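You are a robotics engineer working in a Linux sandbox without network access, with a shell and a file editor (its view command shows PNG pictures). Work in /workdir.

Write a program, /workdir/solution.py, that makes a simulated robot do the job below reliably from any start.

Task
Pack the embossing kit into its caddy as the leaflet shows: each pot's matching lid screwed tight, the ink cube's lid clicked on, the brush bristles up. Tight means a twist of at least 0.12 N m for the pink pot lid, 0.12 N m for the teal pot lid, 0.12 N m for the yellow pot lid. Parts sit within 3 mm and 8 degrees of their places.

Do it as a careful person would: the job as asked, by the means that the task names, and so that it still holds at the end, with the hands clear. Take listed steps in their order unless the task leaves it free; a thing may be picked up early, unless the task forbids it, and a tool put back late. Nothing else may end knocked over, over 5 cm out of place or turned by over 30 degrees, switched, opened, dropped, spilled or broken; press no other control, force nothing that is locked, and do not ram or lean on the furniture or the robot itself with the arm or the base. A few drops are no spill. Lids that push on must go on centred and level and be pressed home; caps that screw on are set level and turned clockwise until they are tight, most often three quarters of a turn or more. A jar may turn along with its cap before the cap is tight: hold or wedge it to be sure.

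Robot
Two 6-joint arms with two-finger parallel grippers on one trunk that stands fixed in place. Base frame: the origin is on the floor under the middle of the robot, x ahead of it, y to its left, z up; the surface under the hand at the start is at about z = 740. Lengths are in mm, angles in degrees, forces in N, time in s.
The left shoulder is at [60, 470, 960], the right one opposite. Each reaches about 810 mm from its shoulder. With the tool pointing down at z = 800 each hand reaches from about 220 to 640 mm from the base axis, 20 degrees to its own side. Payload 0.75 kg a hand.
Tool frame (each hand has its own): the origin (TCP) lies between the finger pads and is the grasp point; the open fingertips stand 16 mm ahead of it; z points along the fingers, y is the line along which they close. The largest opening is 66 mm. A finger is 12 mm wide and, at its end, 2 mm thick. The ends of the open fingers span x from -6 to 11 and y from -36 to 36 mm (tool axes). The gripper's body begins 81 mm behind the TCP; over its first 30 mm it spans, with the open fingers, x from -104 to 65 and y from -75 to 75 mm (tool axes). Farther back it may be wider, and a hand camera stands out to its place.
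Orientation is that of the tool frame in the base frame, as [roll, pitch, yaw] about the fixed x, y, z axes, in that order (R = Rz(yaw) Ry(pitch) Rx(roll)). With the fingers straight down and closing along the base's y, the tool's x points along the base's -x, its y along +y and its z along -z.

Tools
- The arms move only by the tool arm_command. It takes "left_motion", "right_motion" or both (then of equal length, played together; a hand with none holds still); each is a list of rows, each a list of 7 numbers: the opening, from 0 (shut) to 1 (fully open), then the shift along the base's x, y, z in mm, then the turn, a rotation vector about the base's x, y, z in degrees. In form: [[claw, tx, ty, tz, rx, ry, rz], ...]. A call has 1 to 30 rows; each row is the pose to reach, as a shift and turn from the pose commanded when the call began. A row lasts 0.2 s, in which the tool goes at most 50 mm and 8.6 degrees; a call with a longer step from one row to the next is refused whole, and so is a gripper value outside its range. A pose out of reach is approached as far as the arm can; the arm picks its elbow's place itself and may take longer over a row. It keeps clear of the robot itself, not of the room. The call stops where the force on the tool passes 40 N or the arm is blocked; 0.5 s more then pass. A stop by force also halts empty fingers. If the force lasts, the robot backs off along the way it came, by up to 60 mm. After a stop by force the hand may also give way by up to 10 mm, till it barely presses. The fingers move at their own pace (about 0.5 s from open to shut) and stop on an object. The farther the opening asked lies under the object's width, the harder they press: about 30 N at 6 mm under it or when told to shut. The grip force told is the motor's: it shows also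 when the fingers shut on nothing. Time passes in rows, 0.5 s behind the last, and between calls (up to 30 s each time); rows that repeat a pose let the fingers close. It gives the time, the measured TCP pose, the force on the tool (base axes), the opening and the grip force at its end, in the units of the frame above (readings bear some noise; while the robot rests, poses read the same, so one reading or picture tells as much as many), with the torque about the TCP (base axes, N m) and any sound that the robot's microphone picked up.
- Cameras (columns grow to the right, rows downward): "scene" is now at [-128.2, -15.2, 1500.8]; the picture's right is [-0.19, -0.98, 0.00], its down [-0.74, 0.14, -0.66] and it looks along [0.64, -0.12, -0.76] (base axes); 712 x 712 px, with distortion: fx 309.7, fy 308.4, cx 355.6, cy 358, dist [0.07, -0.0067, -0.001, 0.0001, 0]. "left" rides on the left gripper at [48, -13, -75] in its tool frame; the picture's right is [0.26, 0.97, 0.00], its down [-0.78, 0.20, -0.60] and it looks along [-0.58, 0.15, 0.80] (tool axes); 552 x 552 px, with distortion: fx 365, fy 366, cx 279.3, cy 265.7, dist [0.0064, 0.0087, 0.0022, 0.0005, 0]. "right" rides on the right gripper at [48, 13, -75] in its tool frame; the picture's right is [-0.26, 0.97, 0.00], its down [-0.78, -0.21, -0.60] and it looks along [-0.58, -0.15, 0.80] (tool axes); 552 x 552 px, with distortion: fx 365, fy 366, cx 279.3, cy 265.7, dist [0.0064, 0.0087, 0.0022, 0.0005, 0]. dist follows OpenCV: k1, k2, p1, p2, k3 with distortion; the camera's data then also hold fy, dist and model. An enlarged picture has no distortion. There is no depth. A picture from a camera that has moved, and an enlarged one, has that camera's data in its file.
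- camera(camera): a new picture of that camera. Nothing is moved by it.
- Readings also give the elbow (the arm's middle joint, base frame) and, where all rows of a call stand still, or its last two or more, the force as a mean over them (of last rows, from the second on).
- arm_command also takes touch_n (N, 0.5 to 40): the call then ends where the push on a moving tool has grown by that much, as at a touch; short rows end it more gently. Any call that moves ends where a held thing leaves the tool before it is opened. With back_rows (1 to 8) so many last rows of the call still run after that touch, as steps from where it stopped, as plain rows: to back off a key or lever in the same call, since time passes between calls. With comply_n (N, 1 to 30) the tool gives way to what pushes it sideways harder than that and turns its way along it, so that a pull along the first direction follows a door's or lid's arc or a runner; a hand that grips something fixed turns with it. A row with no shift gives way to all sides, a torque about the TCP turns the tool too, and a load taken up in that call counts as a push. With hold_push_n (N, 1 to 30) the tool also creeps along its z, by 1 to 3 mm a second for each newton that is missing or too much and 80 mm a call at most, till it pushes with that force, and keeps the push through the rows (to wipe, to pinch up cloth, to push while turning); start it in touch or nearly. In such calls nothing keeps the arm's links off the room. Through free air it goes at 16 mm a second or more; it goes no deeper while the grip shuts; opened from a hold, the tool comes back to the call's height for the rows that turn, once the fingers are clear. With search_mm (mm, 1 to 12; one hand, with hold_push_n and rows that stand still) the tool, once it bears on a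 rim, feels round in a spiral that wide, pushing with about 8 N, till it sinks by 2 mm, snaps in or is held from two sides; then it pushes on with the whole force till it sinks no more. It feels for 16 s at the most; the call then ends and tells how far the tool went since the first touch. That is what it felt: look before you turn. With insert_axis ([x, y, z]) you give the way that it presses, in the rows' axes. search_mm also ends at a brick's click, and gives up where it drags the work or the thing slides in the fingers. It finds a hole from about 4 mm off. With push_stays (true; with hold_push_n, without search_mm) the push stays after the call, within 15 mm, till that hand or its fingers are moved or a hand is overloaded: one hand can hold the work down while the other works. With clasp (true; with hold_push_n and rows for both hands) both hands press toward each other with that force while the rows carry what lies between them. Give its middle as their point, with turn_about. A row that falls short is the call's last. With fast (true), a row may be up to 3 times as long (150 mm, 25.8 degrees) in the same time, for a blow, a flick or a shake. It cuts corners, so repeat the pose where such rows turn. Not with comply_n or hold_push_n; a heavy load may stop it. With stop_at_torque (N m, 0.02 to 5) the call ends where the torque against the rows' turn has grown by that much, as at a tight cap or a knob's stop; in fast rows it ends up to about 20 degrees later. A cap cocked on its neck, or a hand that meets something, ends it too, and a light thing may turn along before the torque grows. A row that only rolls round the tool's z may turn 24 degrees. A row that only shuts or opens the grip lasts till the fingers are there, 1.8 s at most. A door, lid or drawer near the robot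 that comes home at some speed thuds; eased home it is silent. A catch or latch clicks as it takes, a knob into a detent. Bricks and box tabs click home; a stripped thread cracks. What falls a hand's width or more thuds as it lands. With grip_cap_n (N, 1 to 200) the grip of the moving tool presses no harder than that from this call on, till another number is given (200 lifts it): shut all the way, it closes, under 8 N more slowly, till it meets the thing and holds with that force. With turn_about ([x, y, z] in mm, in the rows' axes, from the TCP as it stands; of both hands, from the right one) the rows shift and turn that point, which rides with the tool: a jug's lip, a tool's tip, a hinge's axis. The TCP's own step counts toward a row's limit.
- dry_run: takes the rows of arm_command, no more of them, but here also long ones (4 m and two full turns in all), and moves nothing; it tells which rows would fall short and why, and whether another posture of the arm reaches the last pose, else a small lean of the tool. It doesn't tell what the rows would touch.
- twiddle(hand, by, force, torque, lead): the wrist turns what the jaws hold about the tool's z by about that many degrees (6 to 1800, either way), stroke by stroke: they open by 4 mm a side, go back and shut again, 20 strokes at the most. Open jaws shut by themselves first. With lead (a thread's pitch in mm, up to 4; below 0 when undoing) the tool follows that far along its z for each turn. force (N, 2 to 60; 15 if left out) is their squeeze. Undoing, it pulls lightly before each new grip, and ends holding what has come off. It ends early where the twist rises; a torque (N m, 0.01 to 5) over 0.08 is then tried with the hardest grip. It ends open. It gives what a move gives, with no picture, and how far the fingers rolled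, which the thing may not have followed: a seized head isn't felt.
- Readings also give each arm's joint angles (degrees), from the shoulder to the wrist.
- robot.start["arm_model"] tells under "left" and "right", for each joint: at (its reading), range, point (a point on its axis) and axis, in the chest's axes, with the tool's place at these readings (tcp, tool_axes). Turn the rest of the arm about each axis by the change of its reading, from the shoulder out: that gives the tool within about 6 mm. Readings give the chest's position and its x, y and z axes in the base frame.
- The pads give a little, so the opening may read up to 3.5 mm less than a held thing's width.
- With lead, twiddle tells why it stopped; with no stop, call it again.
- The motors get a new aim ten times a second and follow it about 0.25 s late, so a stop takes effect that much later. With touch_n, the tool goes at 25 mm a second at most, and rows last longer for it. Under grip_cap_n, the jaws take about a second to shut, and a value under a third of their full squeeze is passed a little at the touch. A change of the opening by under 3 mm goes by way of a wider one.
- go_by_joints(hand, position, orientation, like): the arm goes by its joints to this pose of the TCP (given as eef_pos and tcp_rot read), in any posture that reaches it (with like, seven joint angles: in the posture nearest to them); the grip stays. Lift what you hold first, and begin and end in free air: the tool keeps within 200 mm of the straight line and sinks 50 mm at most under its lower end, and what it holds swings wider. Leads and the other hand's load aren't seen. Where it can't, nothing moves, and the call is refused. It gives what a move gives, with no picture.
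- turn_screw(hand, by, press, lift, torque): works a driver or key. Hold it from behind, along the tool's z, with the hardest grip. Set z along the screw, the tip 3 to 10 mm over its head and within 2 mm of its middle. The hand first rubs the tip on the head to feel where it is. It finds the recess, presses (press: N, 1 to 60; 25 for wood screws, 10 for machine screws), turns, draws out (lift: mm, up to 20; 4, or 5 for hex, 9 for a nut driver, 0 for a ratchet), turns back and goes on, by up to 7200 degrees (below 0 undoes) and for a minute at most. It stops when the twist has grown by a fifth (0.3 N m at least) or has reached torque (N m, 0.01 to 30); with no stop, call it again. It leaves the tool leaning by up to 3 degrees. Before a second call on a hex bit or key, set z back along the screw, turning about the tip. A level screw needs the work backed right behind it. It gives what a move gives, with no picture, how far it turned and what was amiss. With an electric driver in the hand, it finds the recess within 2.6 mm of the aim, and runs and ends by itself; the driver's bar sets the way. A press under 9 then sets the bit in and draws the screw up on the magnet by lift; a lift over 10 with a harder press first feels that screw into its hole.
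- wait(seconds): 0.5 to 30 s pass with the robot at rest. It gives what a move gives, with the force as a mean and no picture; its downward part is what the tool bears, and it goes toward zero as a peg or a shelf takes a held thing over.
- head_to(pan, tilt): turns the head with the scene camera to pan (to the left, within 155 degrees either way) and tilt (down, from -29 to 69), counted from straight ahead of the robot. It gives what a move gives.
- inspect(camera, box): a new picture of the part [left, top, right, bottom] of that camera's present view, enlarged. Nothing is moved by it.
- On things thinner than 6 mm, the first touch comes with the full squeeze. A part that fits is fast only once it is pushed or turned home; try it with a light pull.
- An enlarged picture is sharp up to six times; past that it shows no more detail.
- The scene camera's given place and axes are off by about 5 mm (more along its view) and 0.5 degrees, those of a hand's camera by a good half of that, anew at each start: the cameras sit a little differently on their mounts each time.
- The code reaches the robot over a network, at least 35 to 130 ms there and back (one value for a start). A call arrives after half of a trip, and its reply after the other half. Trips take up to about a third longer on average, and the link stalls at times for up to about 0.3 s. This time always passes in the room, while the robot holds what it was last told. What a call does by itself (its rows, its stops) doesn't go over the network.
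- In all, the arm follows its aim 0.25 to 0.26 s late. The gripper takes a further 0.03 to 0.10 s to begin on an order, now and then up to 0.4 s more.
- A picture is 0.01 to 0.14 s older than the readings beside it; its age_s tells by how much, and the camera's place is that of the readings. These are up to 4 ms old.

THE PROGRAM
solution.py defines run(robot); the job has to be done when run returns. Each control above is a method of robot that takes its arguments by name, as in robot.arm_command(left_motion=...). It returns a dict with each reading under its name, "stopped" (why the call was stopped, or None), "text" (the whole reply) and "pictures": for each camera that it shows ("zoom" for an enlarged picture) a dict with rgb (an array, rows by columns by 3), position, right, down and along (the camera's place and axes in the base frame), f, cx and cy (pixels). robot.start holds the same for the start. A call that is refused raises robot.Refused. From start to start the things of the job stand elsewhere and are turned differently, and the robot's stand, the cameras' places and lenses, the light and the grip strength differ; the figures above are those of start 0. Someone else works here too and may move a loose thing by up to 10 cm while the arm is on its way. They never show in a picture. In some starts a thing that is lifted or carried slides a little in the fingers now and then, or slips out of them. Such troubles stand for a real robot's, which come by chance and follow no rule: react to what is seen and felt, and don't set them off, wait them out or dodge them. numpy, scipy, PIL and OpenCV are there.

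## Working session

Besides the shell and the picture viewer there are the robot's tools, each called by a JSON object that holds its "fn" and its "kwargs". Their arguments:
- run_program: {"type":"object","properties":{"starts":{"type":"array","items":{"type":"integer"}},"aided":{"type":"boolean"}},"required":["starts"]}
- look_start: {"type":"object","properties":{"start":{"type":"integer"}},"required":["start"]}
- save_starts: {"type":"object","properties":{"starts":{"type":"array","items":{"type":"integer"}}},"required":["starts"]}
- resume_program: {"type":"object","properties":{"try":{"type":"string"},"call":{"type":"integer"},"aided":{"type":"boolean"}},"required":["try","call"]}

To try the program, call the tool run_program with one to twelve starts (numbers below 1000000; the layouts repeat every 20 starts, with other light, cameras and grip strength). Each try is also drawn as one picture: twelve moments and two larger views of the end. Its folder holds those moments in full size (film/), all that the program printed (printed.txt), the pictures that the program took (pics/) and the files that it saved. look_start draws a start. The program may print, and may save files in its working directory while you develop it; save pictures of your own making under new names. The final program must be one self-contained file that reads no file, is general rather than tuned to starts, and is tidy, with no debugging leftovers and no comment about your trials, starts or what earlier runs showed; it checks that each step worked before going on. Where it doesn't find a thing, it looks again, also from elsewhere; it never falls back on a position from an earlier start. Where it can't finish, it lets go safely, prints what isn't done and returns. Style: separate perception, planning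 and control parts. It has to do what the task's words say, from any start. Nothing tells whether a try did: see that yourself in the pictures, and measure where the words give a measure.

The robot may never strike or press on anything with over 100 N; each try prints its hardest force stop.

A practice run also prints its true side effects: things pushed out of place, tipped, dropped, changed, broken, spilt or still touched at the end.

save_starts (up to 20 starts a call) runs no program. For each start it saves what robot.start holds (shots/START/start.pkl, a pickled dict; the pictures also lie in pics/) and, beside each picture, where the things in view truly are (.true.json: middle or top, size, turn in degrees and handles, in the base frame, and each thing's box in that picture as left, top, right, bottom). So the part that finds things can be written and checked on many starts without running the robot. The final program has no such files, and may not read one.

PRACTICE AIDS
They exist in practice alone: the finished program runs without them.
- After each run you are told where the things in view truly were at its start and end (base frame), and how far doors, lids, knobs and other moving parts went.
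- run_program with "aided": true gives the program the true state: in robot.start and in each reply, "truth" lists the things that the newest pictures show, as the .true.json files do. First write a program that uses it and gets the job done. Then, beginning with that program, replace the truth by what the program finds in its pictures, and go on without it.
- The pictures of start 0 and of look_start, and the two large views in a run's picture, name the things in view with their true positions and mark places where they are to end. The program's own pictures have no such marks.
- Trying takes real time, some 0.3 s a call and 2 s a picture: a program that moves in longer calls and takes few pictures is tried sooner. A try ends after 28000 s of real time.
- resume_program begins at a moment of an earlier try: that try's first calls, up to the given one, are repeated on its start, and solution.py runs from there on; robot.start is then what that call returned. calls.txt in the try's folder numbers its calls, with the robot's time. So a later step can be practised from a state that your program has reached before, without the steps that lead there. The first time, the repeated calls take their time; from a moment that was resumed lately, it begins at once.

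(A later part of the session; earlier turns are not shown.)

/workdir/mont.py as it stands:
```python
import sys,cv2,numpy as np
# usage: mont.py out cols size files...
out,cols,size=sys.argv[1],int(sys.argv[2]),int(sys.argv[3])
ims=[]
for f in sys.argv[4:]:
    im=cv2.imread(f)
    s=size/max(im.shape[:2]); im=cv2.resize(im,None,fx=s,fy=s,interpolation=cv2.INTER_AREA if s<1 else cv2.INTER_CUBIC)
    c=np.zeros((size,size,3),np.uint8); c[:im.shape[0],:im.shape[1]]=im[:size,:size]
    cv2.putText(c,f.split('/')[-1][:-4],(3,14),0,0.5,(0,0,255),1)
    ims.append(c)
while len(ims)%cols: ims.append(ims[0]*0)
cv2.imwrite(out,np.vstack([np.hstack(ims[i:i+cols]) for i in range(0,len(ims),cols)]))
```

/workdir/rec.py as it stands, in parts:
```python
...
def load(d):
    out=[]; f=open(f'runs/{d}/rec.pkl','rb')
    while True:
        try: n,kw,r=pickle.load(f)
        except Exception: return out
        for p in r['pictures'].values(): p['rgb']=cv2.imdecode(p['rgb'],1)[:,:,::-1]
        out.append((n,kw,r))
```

```bash
cd /workdir && nproc && free -g && head -c 3000 truth_all.txt && ls runs runs/014_start0 runs/013_start13 shots/0 shots/0/* | head -120; python3 -c "
import json;d=json.load(open([f for f in __import__('glob').glob('shots/0/**/*scene*.true.json',recursive=True)][0]));print(json.dumps(d)[:3500])"
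```

```text
2
               total        used        free      shared  buff/cache   available
Mem:               3           0           3           0           0           3
Swap:              0           0           0
== 0 [349.4, 55.8, 964.5] [387.1, -349.4, 1045.5] [-10.9, 49.0] [0.1, -0.0, 960.0] [-128.2  -15.2 1500.8] 309.7 365.0
   kit caddy              [472, -134, 760] [216, 130, 22] 99.0 0 
   pink powder pot        [307, 110, 773] [40, 40, 48] -56.0 0 
   teal powder pot        [303, -217, 773] [40, 40, 48] -38.0 0 
   yellow powder pot      [448, 270, 760] [40, 40, 48] 178.0 90 
   mini ink cube          [299, -58, 763] [40, 40, 29] -96.0 0 
   dusting brush          [419, -449, 803] [18, 18, 99] 90.0 0 
   pink pot lid           [359, -332, 755] [43, 43, 12] 106.0 0 
   teal pot lid           [488, -438, 755] [43, 43, 12] 179.0 0 
   yellow pot lid         [495, 22, 755] [43, 43, 12] -12.0 0 
   ink cube lid           [341, -436, 755] [41, 41, 12] 53.0 0 
   embossing kit project  [404, -134, 744] [720, 300, 9] -90.0 0 
   brush stand            [419, -449, 760] [48, 48, 22] -90.0 0 
   embossing kit leaflet  [704, -85, 873] [420, 193, 265] -85.0 0 
   teal t-shirt           [609, -628, 776] [] None None ['corners', 'top_z']
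== 1 [365.0, 204.5, 1032.7] [327.9, -133.5, 1053.7] [2.8, 54.6] [-0.1, -0.2, 959.9] [-132.5    3.5 1493.2] 352.4 365.0
   kit caddy              [459, 54, 760] [216, 130, 22] 4.0 0 
   pink powder pot        [584, 243, 773] [40, 40, 48] -89.0 0 
   teal powder pot        [371, 289, 773] [40, 40, 48] -95.0 0 
   yellow powder pot      [512, 383, 760] [40, 40, 48] 1.0 90 
   mini ink cube          [398, 224, 763] [40, 40, 29] 40.0 0 
   dusting brush          [470, -340, 803] [18, 18, 99] 90.0 0 
   pink pot lid           [472, -91, 755] [43, 43, 12] 0.0 0 
   teal pot lid           [366, -206, 755] [43, 43, 12] 90.0 0 
   yellow pot lid         [501, -241, 755] [43, 43, 12] 62.0 0 
   ink cube lid           [534, -328, 755] [41, 41, 12] 155.0 0 
   embossing kit project  [455, -25, 744] [720, 300, 9] -90.0 0 
   brush stand            [470, -340, 760] [48, 48, 22] -90.0 0 
== 2 [354.1, 3.4, 964.6] [350.9, -283.5, 1091.6] [-17.4, 49.8] [0.0, 0.2, 959.9] [-131.2  -23.9 1499.7] 340.2 365.0
   kit caddy              [483, -167, 760] [216, 130, 22] 81.0 0 
   pink powder pot        [276, -46, 773] [40, 40, 48] -147.0 0 
   teal powder pot        [457, 7, 773] [40, 40, 48] -83.0 0 
   yellow powder pot      [532, 113, 773] [40, 40, 48] -118.0 0 
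   mini ink cube          [422, 119, 763] [40, 40, 29] -54.0 0 
   dusting brush          [420, -490, 803] [18, 18, 99] 90.0 0 
   pink pot lid           [503, -464, 755] [43, 43, 12] -14.0 0 
   teal pot lid           [310, -156, 755] [43, 43, 12] -25.0 0 
   yellow pot lid         [299, -291, 755] [43, 43, 12] -78.0 0 
   ink cube lid           [288, -471, 755] [41, 41, 12] 103.0 0 
   embossing kit project  [405, -175, 744] [720, 300, 9] -90.0 0 
   brush stand            [420, -490, 760] [48, 48, 22] -90.0 0 
   embossing kit leaflet  [711, -164, 873] [420, 193, 265] -82.0 0 
== 3 [316.9, 158.5, 1088.1] [266.5, -114.7, 1076.0] [-1.8, 44.7] [0.3, -0.2, 959.9] [-123.    -2.6 1506.9] 302.3 365shots/0/start.pkl

runs:
002_start0
003_start0
004_start13
004_start4
005_start13
005_start4
006_start4
007_start13
008_start13
009_start13
010_start13
011_start13
012_start13
013_start13
014_start0
014_start1
014_start3
014_start5
014_start7
014_start9

runs/013_start13:
br0.png
br1.png
br2.png
br3.png
br4.png
br5.png
br6.png
calls.txt
cube0.png
cube1.png
cube2.png
cube3.png
cube4.png
cube5.png
cube6.png
cube6z.png
endz.png
film
film.png
lid0.png
lid1.png
lid2.png
lid3.png
lid4.png
lid5.png
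lid6.png
lid6z.png
log.txt
pics
pics.pkl
printed.txt
solution.py

runs/014_start0:
calls.txt
film
film.png
log.txt
pics
printed.txt
rec.pkl
solution.py

shots/0:
pics
start.pkl

shots/0/pics:
000_left.json
000_left.png
000_left.true.json
000_right.json
000_right.png
000_right.true.json
000_scene.json
000_scene.png
000_scene.true.json
{"time_s": 0.0, "things": [{"name": "kit caddy", "centre": [472.0, -134.0, 760.0], "size": [216.0, 130.0, 22.0], "yaw": 99.0, "tilt": 0, "foot_top_z": [749.0, 771.0], "box": [312, 341, 393, 394]}, {"name": "pink powder pot", "centre": [307.0, 110.0, 773.0], "size": [40.0, 40.0, 48.0], "yaw": -56.0, "tilt": 0, "foot_top_z": [749.0, 797.0], "box": [262, 413, 281, 435]}, {"name": "teal powder pot", "centre": [303.0, -217.0, 773.0], "size": [40.0, 40.0, 48.0], "yaw": -38.0, "tilt": 0, "foot_top_z": [749.0, 797.0], "box": [385, 395, 401, 415]}, {"name": "yellow powder pot", "centre": [448.0, 270.0, 760.0], "size": [40.0, 40.0, 48.0], "yaw": 178.0, "tilt": 90, "foot_top_z": [736.0, 784.0], "box": [202, 385, 224, 401]}, {"name": "mini ink cube", "centre": [299.0, -58.0, 763.0], "size": [40.0, 40.0, 29.0], "yaw": -96.0, "tilt": 0, "foot_top_z": [749.0, 778.0], "box": [328, 409, 344, 428]}, {"name": "dusting brush", "centre": [419.0, -449.0, 803.0], "size": [18.0, 18.0, 99.0], "yaw": 90.0, "tilt": 0, "foot_top_z": [754.0, 853.0], "box": [453, 342, 466, 364]}, {"name": "pink pot lid", "centre": [359.0, -332.0, 755.0], "size": [43.0, 43.0, 12.0], "yaw": 106.0, "tilt": 0, "foot_top_z": [749.0, 761.0], "box": [417, 379, 432, 394]}, {"name": "teal pot lid", "centre": [488.0, -438.0, 755.0], "size": [43.0, 43.0, 12.0], "yaw": 179.0, "tilt": 0, "foot_top_z": [749.0, 761.0], "box": [435, 344, 450, 356]}, {"name": "yellow pot lid", "centre": [495.0, 22.0, 755.0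], "size": [43.0, 43.0, 12.0], "yaw": -12.0, "tilt": 0, "foot_top_z": [749.0, 761.0], "box": [293, 362, 308, 375]}, {"name": "ink cube lid", "centre": [341.0, -436.0, 755.0], "size": [41.0, 41.0, 12.0], "yaw": 53.0, "tilt": 0, "foot_top_z": [749.0, 761.0], "box": [452, 378, 470, 394]}, {"name": "embossing kit project board", "centre": [404.0, -134.0, 744.0], "size": [720.0, 300.0, 9.0], "yaw": -90.0, "tilt": 0, "foot_top_z": [740.0, 749.0], "box": [225, 334, 494, 459]}, {"name": "brush stand", "centre": [419.0, -449.0, 760.0], "size": [48.0, 48.0, 22.0], "yaw": -90.0, "tilt": 0, "foot_top_z": [749.0, 771.0], "box": [444, 356, 466, 373]}, {"name": "embossing kit leaflet", "centre": [704.0, -85.0, 873.0], "size": [420.0, 193.0, 265.0], "yaw": -85.0, "tilt": 0, "foot_top_z": [740.0, 1005.0], "box": [245, 236, 391, 353]}, {"name": "teal t-shirt", "centre": [609.0, -628.0, 776.0], "corners": [[492.0, -675.0, 752.0], [574.0, -727.0, 746.0], [709.0, -557.0, 748.0], [660.0, -527.0, 748.0]], "top_z": 855.0, "own_corners": [[605.0, -549.0, 745.0], [613.0, -621.0, 745.0], [511.0, -677.0, 745.0], [686.0, -573.0, 745.0]], "lies_open": 0.2, "neck": [586.0, -712.0, 749.0], "box": [450, 287, 517, 340]}]}
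```

View /workdir/v/s0.png

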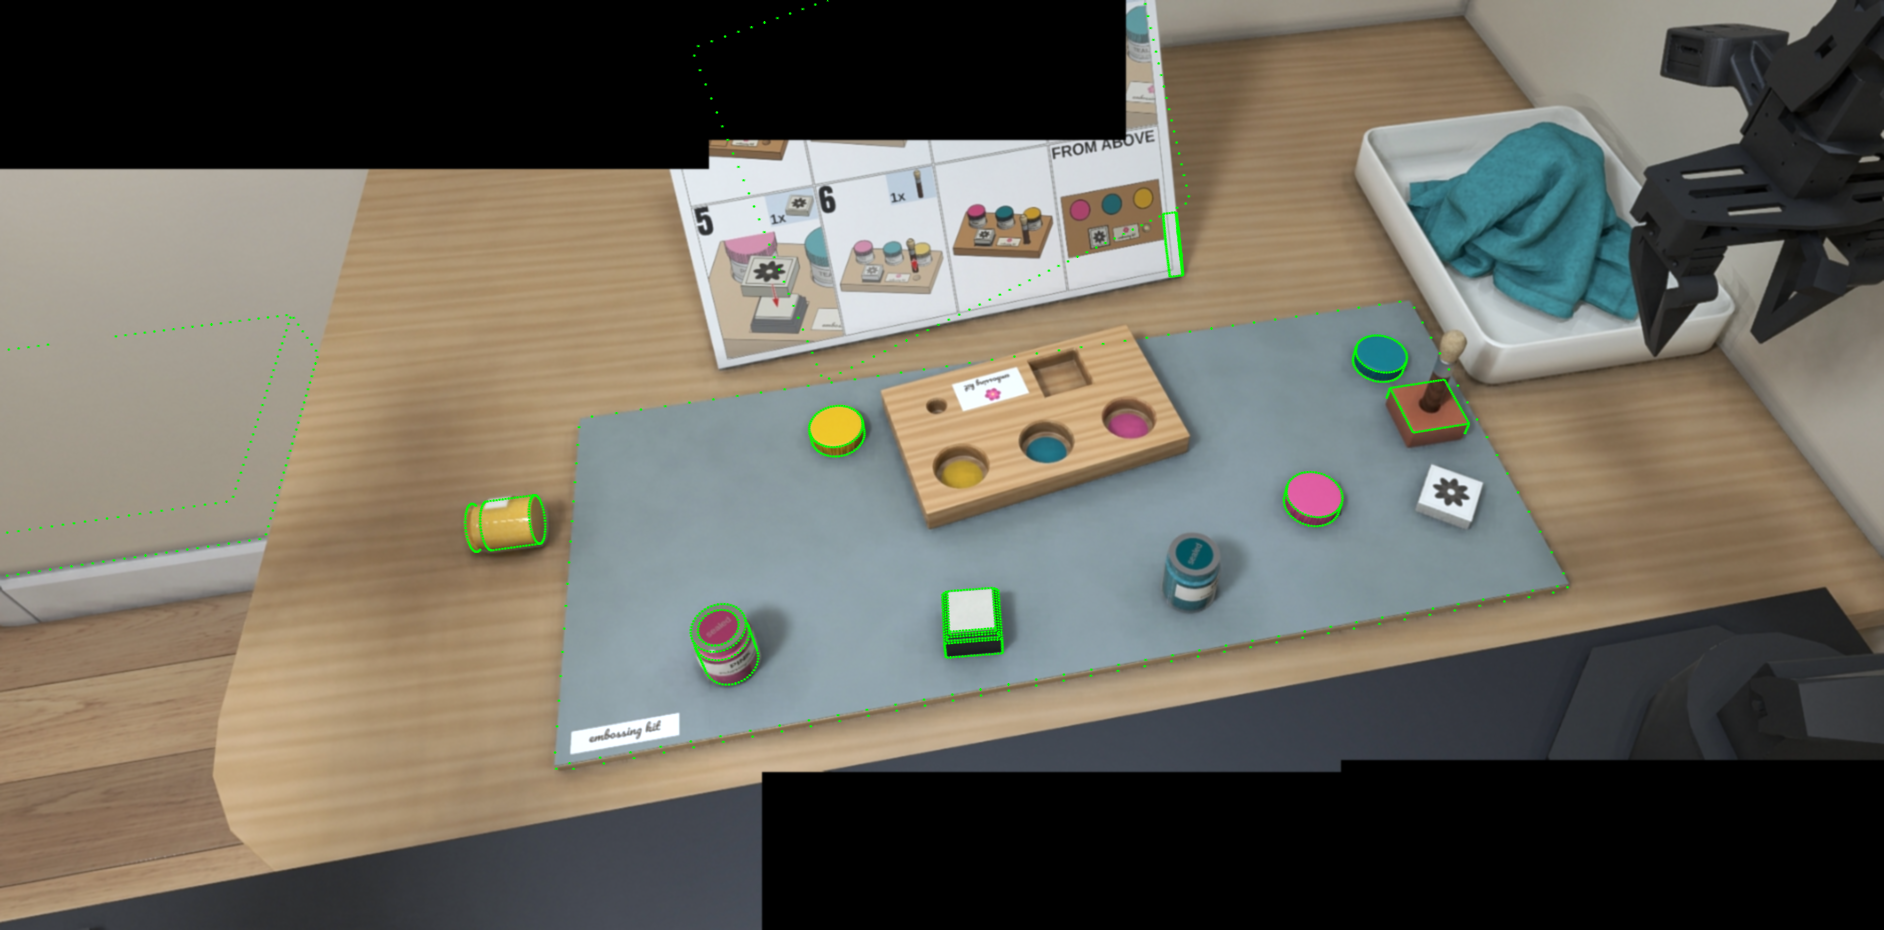

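View /workdir/start0/pics/000_scene.png

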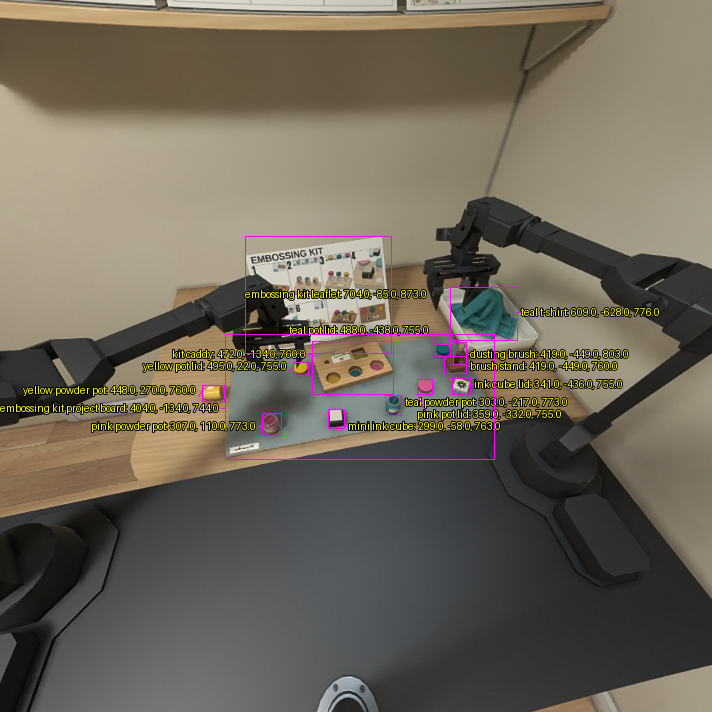

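```bash
cd /workdir && cat > /tmp/a.py <<'E'
import json,cv2,numpy as np
ims=[]
for s in range(20):
    T={}
    for c in('scene','left','right'):
        for t in json.load(open(f'shots/{s}/pics/000_{c}.true.json'))['things']: T[t['name']]=t
    b=np.array(T['embossing kit project board']['centre'])
    print(s,b[:2],T['embossing kit project board']['yaw'],[(n.split()[-1],(np.array(t['centre'])-b)[:2].astype(int).tolist(),t.get('yaw'),t.get('top_z')) for n,t in T.items() if not any(k in n for k in('pot','cube','board','brush'))])
    im=cv2.imread(f'shots/{s}/pics/000_scene.png')[200:500,130:590]; ims.append(cv2.resize(im,None,fx=.85,fy=.85))
cv2.imwrite('v/all.png',np.vstack([np.hstack(ims[i:i+4]) for i in range(0,20,4)]))
E
python3 /tmp/a.py
```

```text
0 [ 404. -134.] -90.0 [('caddy', [68, 0], 99.0, None), ('leaflet', [300, 49], -85.0, None), ('t-shirt', [205, -494], None, 855.0)]
1 [455. -25.] -90.0 [('caddy', [4, 79], 4.0, None)]
2 [ 405. -175.] -90.0 [('caddy', [78, 8], 81.0, None), ('leaflet', [306, 11], -82.0, None)]
3 [451.  -4.] -89.0 [('caddy', [12, 44], 92.0, None)]
4 [436. -25.] -88.0 [('caddy', [-47, 32], -18.0, None), ('leaflet', [308, -70], -87.0, None)]
5 [405. -75.] -90.0 [('caddy', [8, -13], -34.0, None), ('leaflet', [306, 44], -92.0, None), ('t-shirt', [205, -503], None, 855.0)]
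6 [ 485. -121.] -92.0 [('caddy', [47, 30], 106.0, None), ('leaflet', [287, 68], -89.0, None)]
7 [455. -25.] -90.0 [('caddy', [-14, 4], 153.0, None), ('leaflet', [313, 5], -101.0, None)]
8 [470. -54.] -90.0 [('caddy', [32, 0], -90.0, None)]
9 [405. -25.] -90.0 [('caddy', [32, 0], -90.0, None), ('leaflet', [298, 5], -95.0, None)]
10 [432. -23.] -93.0 [('caddy', [56, 86], -110.0, None), ('leaflet', [300, -105], -91.0, None)]
11 [480.  22.] -90.0 [('caddy', [32, 0], -90.0, None)]
12 [455. -75.] -90.0 [('caddy', [32, 0], -90.0, None)]
13 [438. -32.] -90.0 [('caddy', [-46, 5], 63.0, None)]
14 [455. -25.] -90.0 [('caddy', [17, -76], 105.0, None)]
15 [ 405. -101.] -89.0 [('caddy', [32, 1], -89.0, None), ('leaflet', [295, -128], -95.0, None)]
16 [ 438. -143.] -92.0 [('caddy', [31, -57], 178.0, None), ('leaflet', [298, -99], -95.0, None)]
17 [451. -19.] -92.0 [('caddy', [81, -9], 91.0, None)]
18 [456. -19.] -89.0 [('caddy', [-68, -31], 0.0, None)]
19 [495. -70.] -87.0 [('caddy', [32, 1], -87.0, None)]
```

View /workdir/v/all.png

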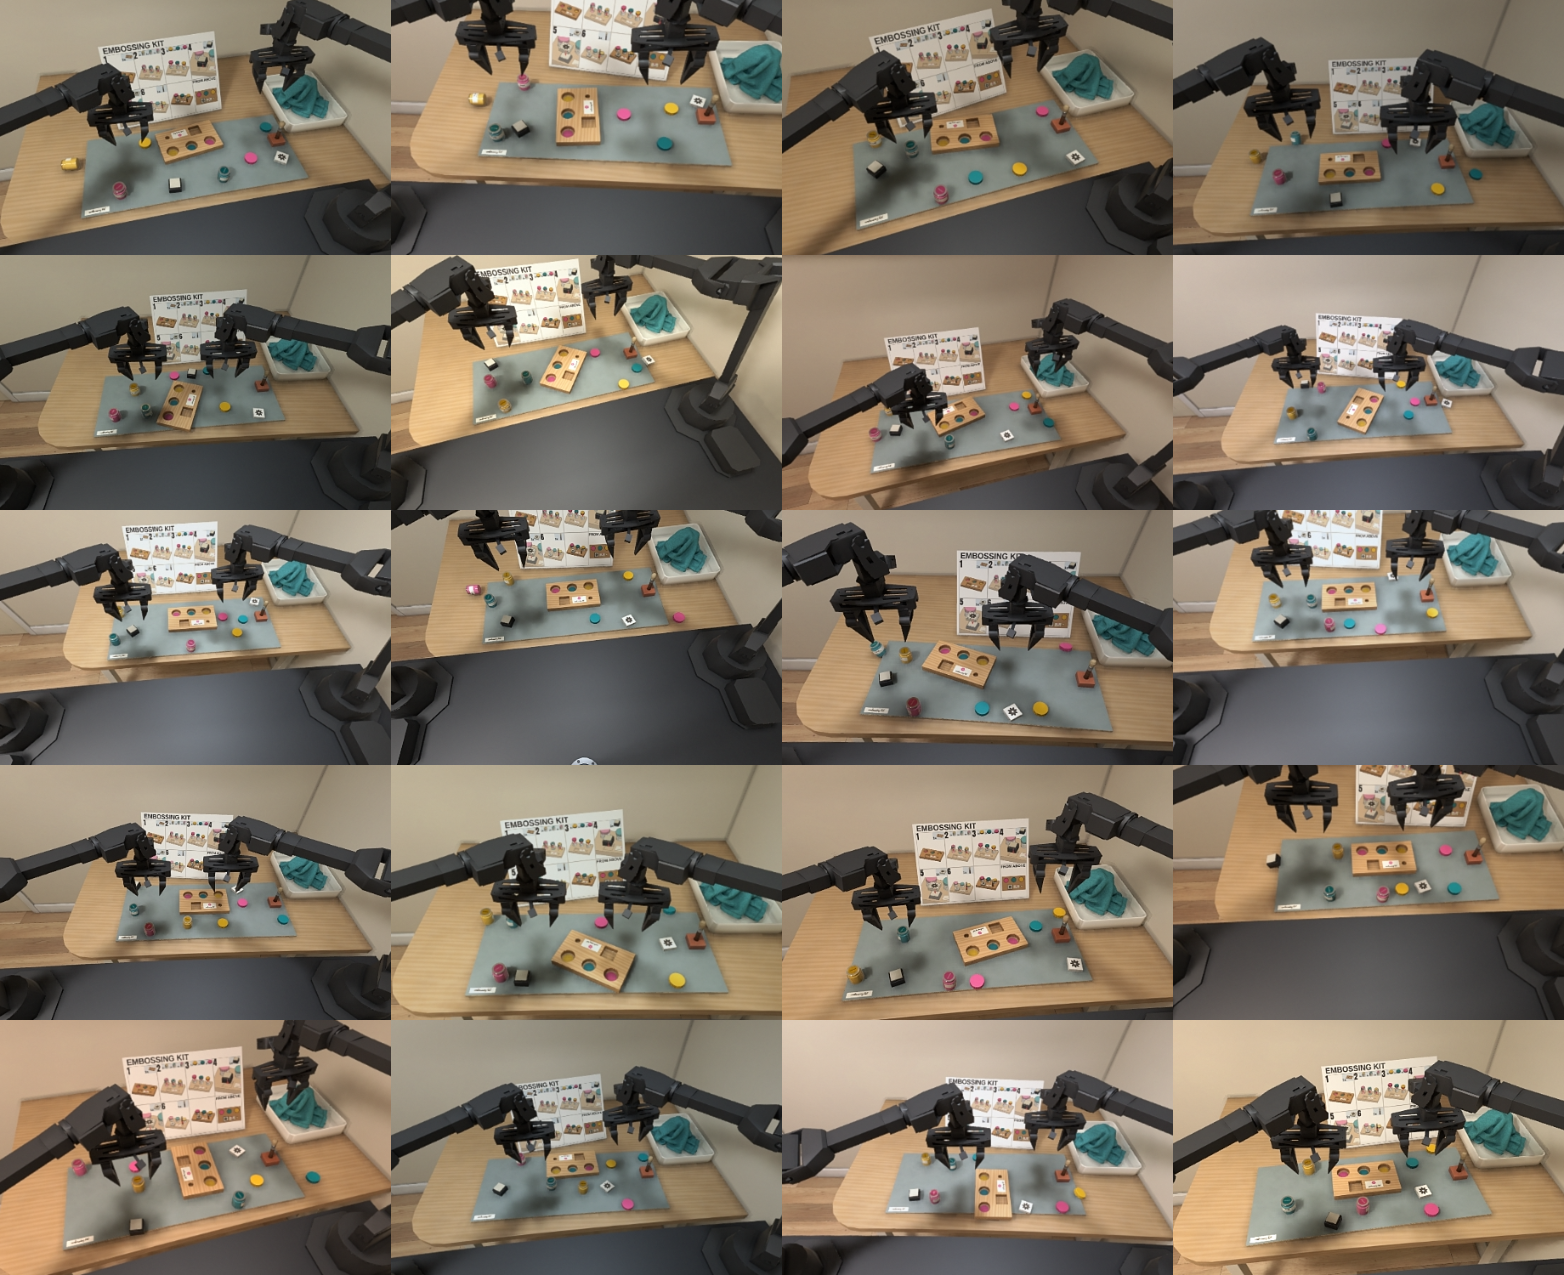

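```bash
cd /workdir && ls runs/007_start13 runs/008_start13 runs/009_start13 runs/010_start13 runs/011_start13 runs/012_start13 | tr '\n' ' '; cat x13.py xarm.py | head -150
```

```text
runs/007_start13: a0.png a1.png a2.png a3.png a4.png a5.png a6.png a7.png a8.png a9.png b0.png b1.png b2.png b3.png b3z.png b4.png calls.txt film film.png log.txt pics pics.pkl printed.txt solution.py  runs/008_start13: calls.txt film film.png log.txt p0.png p1.png p3.png p4.png p5.png p6.png p7.png p8.png p9.png pics pics.pkl printed.txt solution.py t0.png t1.png t3.png t4.png t5.png t6.png t7.png t8.png t9.png y0.png y1.png y3.png y4.png y5.png y6.png y7.png y8.png y9.png  runs/009_start13: b0.png b1.png b3.png b4.png b5.png b6.png b7.png b8.png b8z.png b9.png c0.png c0z.png calls.txt film film.png log.txt pics pics.pkl printed.txt solution.py  runs/010_start13: calls.txt end.png film film.png g0.png g1.png g2.png g3.png g4.png g5.png log.txt pics pics.pkl printed.txt solution.py t0.png t1.png t2.png t3.png t4.png t5.png  runs/011_start13: calls.txt end.png film film.png log.txt pics pics.pkl printed.txt s.png solution.py  runs/012_start13: calls.txt film film.png log.txt printed.txt solution.py MODEL={'arm_model': {'left': {'at': [52.08, 17.92, 0.0, 76.66, 0.01, 86.19, 52.04], 'range': [[-175.0, 175.0], [-104.0, 70.0], [0.0, 0.0], [2.0, 178.0], [-175.0, 175.0], [-105.0, 126.0], [-175.0, 175.0]], 'point': [[60.0, 470.0, -48.0], [60.0, 470.0, 0.0], [60.0, 470.0, 0.0], [151.5, 352.5, 267.1], [274.1, 195.2, 251.1], [335.3, 116.6, 243.2], [334.4, 117.7, 138.4]], 'axis': [[0.0, 0.0, -1.0], [0.7889, 0.6145, 0.0], [0.0, 0.0, 0.0], [0.7889, 0.6145, 0.0], [-0.6126, 0.7864, 0.0799], [0.7889, 0.6145, -0.0001], [0.0083, -0.0105, 0.9999]], 'slides': [False, False, False, False, False, False, False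], 'tcp': [333.7, 118.7, 43.4], 'tool_axes': [[-1.0, 0.0, 0.0075], [0.0001, 0.9999, 0.0105], [-0.0075, 0.0105, -0.9999]]}, 'right': {'at': [52.68, 20.85, 0.0, 75.47, 0.03, 84.46, 52.6], 'range': [[-175.0, 175.0], [-104.0, 70.0], [0.0, 0.0], [2.0, 178.0], [-175.0, 175.0], [-105.0, 126.0], [-175.0, 175.0]], 'point': [[60.0, -470.0, -48.1], [60.0, -470.0, 0.0], [60.0, -470.0, 0.0], [158.5, -340.8, 259.2], [279.0, -182.8, 237.1], [339.3, -103.7, 226.1], [338.3, -104.8, 121.4]], 'axis': [[0.0, 0.0, 1.0], [-0.7952, 0.6063, 0.0], [0.0, 0.0, 0.0], [-0.7952, 0.6063, 0.0], [0.6026, 0.7904, -0.1101], [-0.7952, 0.6063, 0.0006], [-0.0087, -0.0105, -0.9999]], 'slides': [False, False, False, False, False, False, False], 'tcp': [337.6, -105.8, 26.4], 'tool_axes': [[-1.0, -0.0004, 0.0079], [-0.0005, 0.9999, -0.0105], [-0.0079, -0.0105, -0.9999]]}}}
SC={'position': [-122.3, 0.0, 1507.9], 'right': [0.0001, -1.0, 0.0], 'down': [-0.6949, -0.0001, -0.7191], 'along': [0.7191, 0.0001, -0.6949], 'f': 351.9, 'cx': 355.6, 'cy': 358.0, 'fy': 350.4, 'dist': [0.07, -0.0067, -0.001, 0.0001, 0.0], 'model': 'radial', 'age_s': 0.033}
WL=np.array([2,-1.35,-1.08]); WR=np.array([2.4,2.3,-2.65])
CAD=pose([392,-27,749],turn([0,0,63]))
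def arms(robot): return Arm(robot,'left',[0.93,-0.04,-0.09,-1.17,-1.79,-2.52],MODEL),Arm(robot,'right',[-0.71,0.29,0,2.66,-1.44,4.84],MODEL)


import pickle
np.set_printoptions(precision=2,suppress=True,linewidth=200)
LOG=open('log.txt','w'); PICS=[]
def log(*a): print(*a,file=LOG,flush=True)
def tool(heading,tilt=0): return turn(Z*heading)@turn(-Y*tilt)@np.diag([-1.,1,-1])
class Arm:
    def __init__(self, robot, side, offsets, model):
        self.robot, self.side = robot, side
        self.chain = Chain(model['arm_model'][side], np.array([0,0,960.]))
        self.offsets = np.array(offsets)*([-1,1,1,-1,1,-1] if side=='left' else 1)
        self.reply = robot.start
        self.opening = 1.0 if self.read('gripper_force')<3 else 0.0
        self.aim = self.chain.forward(self.q + self.lag(self.q, np.ones(6)))
    def read(self, name): return np.array(self.reply[f"{self.side}_{name}"])
    @property
    def q(self): return self.chain.solve(pose(self.read("eef_pos"), Rotation.from_euler("xyz", self.read("tcp_rot"), degrees=True).as_matrix()))
    @property
    def frame(self): return self.chain.forward(self.q + self.offsets)
    def lag(self, q, way):
        reach = np.linalg.norm((self.chain.links(q)[1][3] - self.chain.shoulder)[:2])
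        return np.where(way > 0, [0.1, -0.45, -0.1, 0.08, 0.05, 0.1], [-0.1, -0.0044 * reach, -0.65, -0.08, -0.05, -0.1])
    def send(self, aims, **options):
        for first in range(0, len(aims), 30):
            part = aims[first:first + 30]
            rows = [[float(self.opening), *map(float, step_between(self.aim, aim))] for aim in part]
            self.reply = self.robot.arm_command(**{f"{self.side}_motion": rows}, **options)
            self.aim = part[-1]
            extra=[l for l in self.reply['text'].split('\n') if not l.startswith(('stops so','clock','left_','right_','chest','head','left joints','right joints')) ]
            if extra or self.reply['stopped']: log('   >>',self.reply['stopped'],extra)
            if self.reply["stopped"] or 'hold_push_n' in options:
                self.aim = self.chain.forward(self.q + self.lag(self.q, np.ones(6)))
                if self.reply["stopped"]: return False
        return True
    def follow(self, path, rest=1, **options):
        q = self.q; lag = self.chain.solve(self.aim) - q; aims = [self.aim]; anchor=q.copy()
        for target in path:
            target = target - self.offsets
            way = target - anchor; moving = np.abs(way) > 0.05; edge_ = self.lag(target, way)
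            lag = np.where(moving & ((np.abs(target - q) > 1.5) | ((edge_ - lag) * way > 0)), edge_, lag)
            anchor = np.where(moving, target, anchor)
            aim = self.chain.forward(target + lag); step = step_between(aims[-1], aim)
            n = int(np.ceil(max(np.linalg.norm(step[:3]) / 48, np.linalg.norm(step[3:]) / 8, 1e-6)))
            aims += [nudged(aims[-1], step * (i + 1) / n) for i in range(n)]
        return self.send(aims[1:] + aims[-1:] * rest, **options)
    def travel(self, goal, rest=2):
        a, b = self.q + self.offsets, self.chain.solve(goal)
        n = int(np.max(np.abs(b - a) / [3.5, 4, 6, 6, 6, 6])) + 1
        return self.follow([a + (b - a) * (i + 1) / n for i in range(n)], rest)
    def slide(self, goal, pace=15, rest=1, **options):
        start = self.frame; step = step_between(start, goal)
        n = int(max(np.linalg.norm(step[:3]) / pace, np.linalg.norm(step[3:]) / 5)) + 1
        return self.follow([self.chain.solve(nudged(start, step * (i + 1) / n)) for i in range(n)], rest, **options)
    def settle(self, goal, tol=.5, ztol=2, point=(0,0,20)):
        for i in range(8):
            e = apply(goal,point)-apply(self.frame,point)
            if np.linalg.norm(e[:2]) < tol and abs(e[2]) < ztol: break
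            if abs(e[2])>ztol: self.slide(goal,5)
            else: self.send([nudged(self.aim,e*[.8,.8,0])]*2)
        log('  settle',i,e,step_between(self.frame,goal)[3:])
    def grip(self, opening, force=None, rows=4):
        self.opening = opening
        self.send([self.aim] * rows, **({'grip_cap_n': force} if force else {}))
    def show(self,t,*names):
        log(t,'clk',self.reply['clock'],self.frame[:3,3],'F',self.read('ft_force'),self.read('moment'),'gap',self.read('finger_gap'),self.read('gripper_force'))
    def pic(self,name,*names,cam=None,box=None):
        cam=cam or self.side
        r=self.robot.camera(camera=cam) if box is None else self.robot.inspect(camera=cam,box=box)
        p=list(r['pictures'].values())[0]; cv2.imwrite(name+'.png',p['rgb'][:,:,::-1])
        PICS.append(dict(name=name,side=cam,cam={k:v for k,v in p.items() if k!='rgb'},tool=self.frame,gap=self.read('finger_gap'),truth=r.get('truth'))); pickle.dump(PICS,open('pics.pkl','wb'))
        for t in r.get('truth',[]):
            if t['name'] in names: log('    ',name,t['name'],t['centre'],t['yaw'],t['tilt'],t['foot_top_z'],{k:v for k,v in t.items() if k not in('name','centre','yaw','tilt','foot_top_z','size','box')} or '')
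        return r
def zoombox(pic,p,half=25):
    c=np.array([pic['right'],pic['down'],pic['along']])@(np.array(p)-pic['position']); u=c[:2]/c[2]*pic['f']+[pic['cx'],pic['cy']]
    return [int(u[0]-half),int(u[1]-half),int(u[0]+half),int(u[1]+half)]
def at(point,R,grip=(2,0,11)): return pose(np.array(point,float)-R@np.array(grip,float),R)
def up(T,h): return nudged(T,[0,0,h])
def az(arm,p): return np.degrees(np.arctan2(p[1]-arm.chain.shoulder[1],p[0]-arm.chain.shoulder[0]))
def sync(A):
    T=A.aim; A.reply=A.robot.go_by_joints(hand=A.side,position=T[:3,3].tolist(),orientation=Rotation.from_matrix(T[:3,:3]).as_euler('xyz',degrees=True).tolist())
def st(A,tag,r=None,col='pink'):
    r=r or A.pic(tag); c={t['name']:t for t in r.get('truth',[])}
    log(tag,*[(c[n]['centre'],c[n]['yaw'],c[n]['tilt']) for n in(col+' pot lid',col+' powder pot','kit caddy') if n in c],'z',round(A.frame[2,3],1),'F',A.read('ft_force'),A.read('moment'),A.read('finger_gap'),A.read('gripper_force'))
    return c
KP=np.array([43,265,227,78,37,10.4])
def pressed(A,qc,F,point=(2,0,11)):
    ax,pt,T=A.chain.links(qc); return A.chain.forward(qc+np.degrees(F*np.sum(ax*np.cross((apply(T,point)-pt)/1000,-Z),1)/KP))
def tr(A,tag,*names):
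    c={t['name']:t for t in A.reply.get('truth',[])}
    log(tag,*[(c[n]['centre'],c[n]['yaw'],c[n]['tilt']) for n in names if n in c],'at',A.frame[:3,3],'F',A.read('ft_force'),A.read('moment'),A.read('finger_gap'),A.read('gripper_force'))
    return c
```

```bash
cd /workdir/runs/013_start13 && python3 ../../mont.py ../../v/m.png 4 480 cube0.png cube2.png cube4.png cube6z.png lid1.png lid3.png lid4.png lid6z.png br0.png br2.png br4.png br6.png
```

```text
(no output)
```

View /workdir/v/m.png

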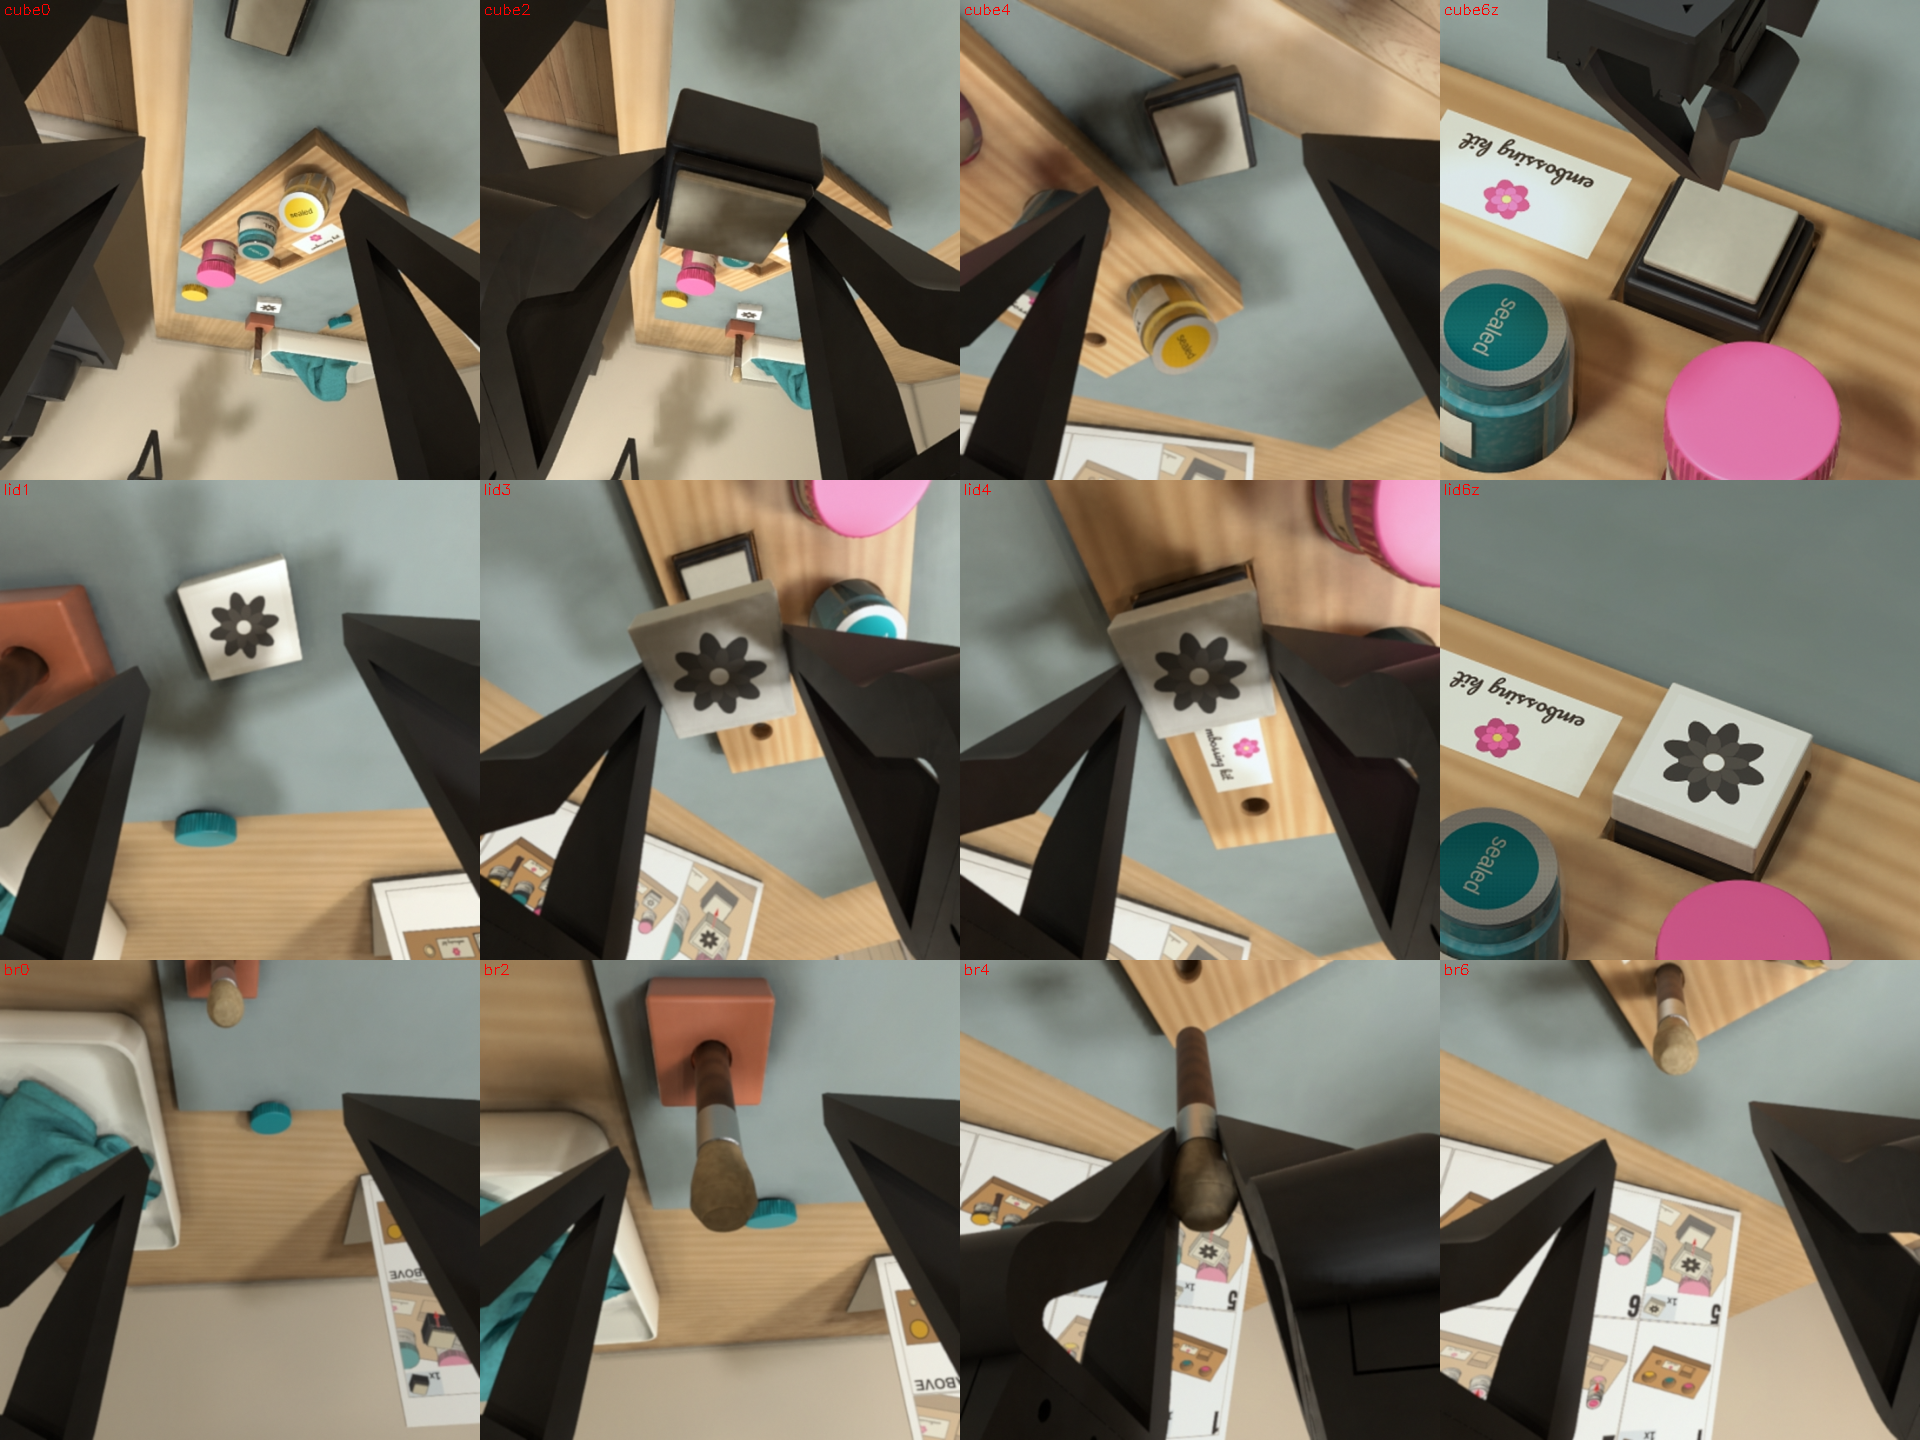

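```bash
cd /workdir/runs && python3 ../mont.py ../v/m.png 4 480 008_start13/{p1,p4,p6,p7,t4,t6,y4,y6}.png 009_start13/{b1,b4,b6,b7}.png; cd ..; cat kinfit.py finfit.py | head -90
```

```text
from cadfit import *; from kin import *
from scipy.optimize import least_squares
D=pickle.load(open('cadfits2.pkl','rb'))
for d in ('runs/004_start4','runs/004_start13'):
  st=pickle.load(open(d+'/start.pkl','rb'))
  for h in('left','right'):
    K=Kin(st['arm_model'][h]); S=[]; qp=None
    for l in D:
        if l['dir']!=d or h not in l['name']: continue
        r=l['read']; Tt=pose(r[h+'_eef_pos'],Rot.from_euler('xyz',r[h+'_tcp_rot'],degrees=True).as_matrix())
        S.append(dict(M=inverse(Tt)@l['given'],given=l['given'],q=np.delete(r[h+'_joint angles'],2),true=l['T0']@inverse(l['fit']['frame'])@l['given'],T0=l['T0'],c=l['fit']['count'],chest=r['chest position']))
    M=pose(np.mean([s['M'][:3,3] for s in S],0),Rot.from_matrix([s['M'][:3,:3] for s in S]).mean().as_matrix())
    for s in S:
        T=s['given']@inverse(M); s['q']=K.ik(T[:3,3],T[:3,:3],s['q']); s['dir']=np.sign(s['q']-qp) if qp is not None else np.zeros(6); qp=s['q']
        p,R,J,ax,pt=K.fk(s['q'],True)
        com=[(1,(pt[1]+pt[2])/2,.8),(2,(pt[2]+pt[4])/2,.75),(4,pt[4]*.6+p*.4,.9)]
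        s['g']=np.array([sum(m*ax[j]@np.cross(c-pt[j],[0,0,-9.81e-3]) for k,c,m in com if k>=j) for j in range(6)])
    def res(x,mode):
        o=[]
        for s in S:
            q=s['q']+x[:6]
            if 'g' in mode: q=q+x[18:24]*s['g']
            if 'b' in mode: q=q+x[24:30]*s['dir']
            if 's' in mode: q=q+x[30:36]*(s['q']-S[0]['q'])/100
            if 'p' in mode: q=q+x[36:42]*np.tanh(s['g']/.05)
            C=pose(*K.fk(q))@pose(x[6:9],turn(x[9:12]))@M
            W=nudged(s['T0'],x[12:18])@inverse(s['T0'])
            o.append(step_between(C@inverse(M),W@s['true']@inverse(M)))
        return np.array(o)
    print(d,h,'chest sd',np.std([s['chest'] for s in S],0))
    for mode in('','g','gb','gs','gp','gbsp'):
        sig=np.r_[[3]*6,[3]*3,[.4]*3,[2]*3,.2,.2,.5,[2]*24]
        x=np.zeros(42); F=lambda x:np.r_[(res(x,mode)/[.5,.5,.5,.2,.2,.2]).ravel(),x/sig]
        for it in range(3):
            f0=F(x)
            if it<2: J=np.array([(F(x+1e-3*e)-f0)/1e-3 for e in np.eye(42)]).T
            w=1/np.sqrt(1+(f0/3)**2) if it else f0*0+1
            x-=np.linalg.lstsq(J*w[:,None],f0*w,rcond=None)[0]
        class r: pass
        r.x=x
        print(' ',mode.ljust(4),'rms',res(r.x,mode).std(0))
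        if mode in('gbsp',): print(r.x.reshape(-1,6))
from cadfit import *
FACES=[(0,1,2,3),(4,5,6,7),(0,1,5,4),(1,2,6,5),(2,3,7,6),(3,0,4,7)]
def block_edges(c,eye,n=None):
    mid=c.mean(0); vis=[];o=[]
    for f in FACES:
        v=c[list(f)]; nn=np.cross(v[2]-v[0],v[3]-v[1]); nn*=np.sign(nn@(v.mean(0)-mid)); vis.append(nn@(eye-v.mean(0))>0)
    for i,j in itertools.combinations(range(6),2):
        e=sorted(set(FACES[i])&set(FACES[j]))
        if e and i!=1:
            k=24 if i>1 else 6; sh=(np.arange(k)[:,None]+.75)/(k+.5); a,b=c[e]
            o.append((edge(a+sh*(b-a),unit(b-a),unit(mid-(a+b)/2),-BRIGHT,1 if np.linalg.norm(a-b)>4 else .3),np.full(k,vis[i]!=vis[j])))
    return o
g=dict(x0=-5.,x1=5.,zt=16.,yi=0.,yo=2.,X0=-12.,X1=12.,Yi=0.,Yo=16.,X1o=12.)
def fing(g,gap,eye):
    o=[]
    for s in(1,-1):
        c=np.array([[g['x0'],g['yi'],g['zt']],[g['x1'],g['yi'],g['zt']],[g['x1'],g['yo'],g['zt']],[g['x0'],g['yo'],g['zt']],
                    [g['X0'],g['Yi'],-20],[g['X1'],g['Yi'],-20],[g['X1o'],g['Yo'],-20],[g['X0'],g['Yo'],-20]])
        c[:,1]=(c[:,1]+gap/2)*s; o+=block_edges(c,eye)
    return np.vstack([a for a,b in o]),np.concatenate([b for a,b in o])
S=[]
for d in ('runs/004_start4','runs/004_start13'):
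    for l in pickle.load(open(d+'/log.pkl','rb')):
        if l['name'][0]=='f':
            h=l['name'].split('_')[1]; gap=l['read'][h+'_finger_gap']
            im=cv2.imread(f"{d}/{l['name']}.png")
            if gap>25: S.append((View(dict(l['cam'],rgb=im[:,:,::-1]),pickle.load(open(f'{d}/mount_{h}.pkl','rb'))),gap,im,d[-2:]+h))
keys=list(g)
for wd in (20,20,15,12,8,8,5,5,3,3,3,2,2,2):
    H=np.eye(len(keys))*.5;b=np.zeros(len(keys))
    for v,gap,im,_ in S:
        E,m=fing(g,gap,v.frame[:3,3]); A,miss,sure,vis=edge_equations(v,v.hidden,np.eye(4),E[m],wd); w=sure*E[m][:,12]
        B=np.array([np.sum((fing(dict(g,**{k:g[k]+1e-3}),gap,v.frame[:3,3])[0]-E)[m][:,:3]/1e-3*A[:,:3],1) for k in keys]).T
        H+=B.T@(B*w[:,None]); b+=B.T@(w*miss)
    for k,x in zip(keys,np.linalg.solve(H,b)): g[k]+=x
print({k:round(float(x),2) for k,x in g.items()})
for i,(v,gap,im,n) in enumerate(S):
    ol=lambda eye:(lambda E,m:E[m])(*fing(g,gap,eye))
    f=fit_edges(v,v.hidden,ol,np.eye(4),np.eye(4),np.diag([.01]*3+[1e3]*3),(5,3,2,2)); print(n,gap,f.frame[:3,3],round(f.support,2))
    draw(v,np.eye(4),ol(v.frame[:3,3]),im); cv2.imwrite(f'v/f{i}.png',im)
```

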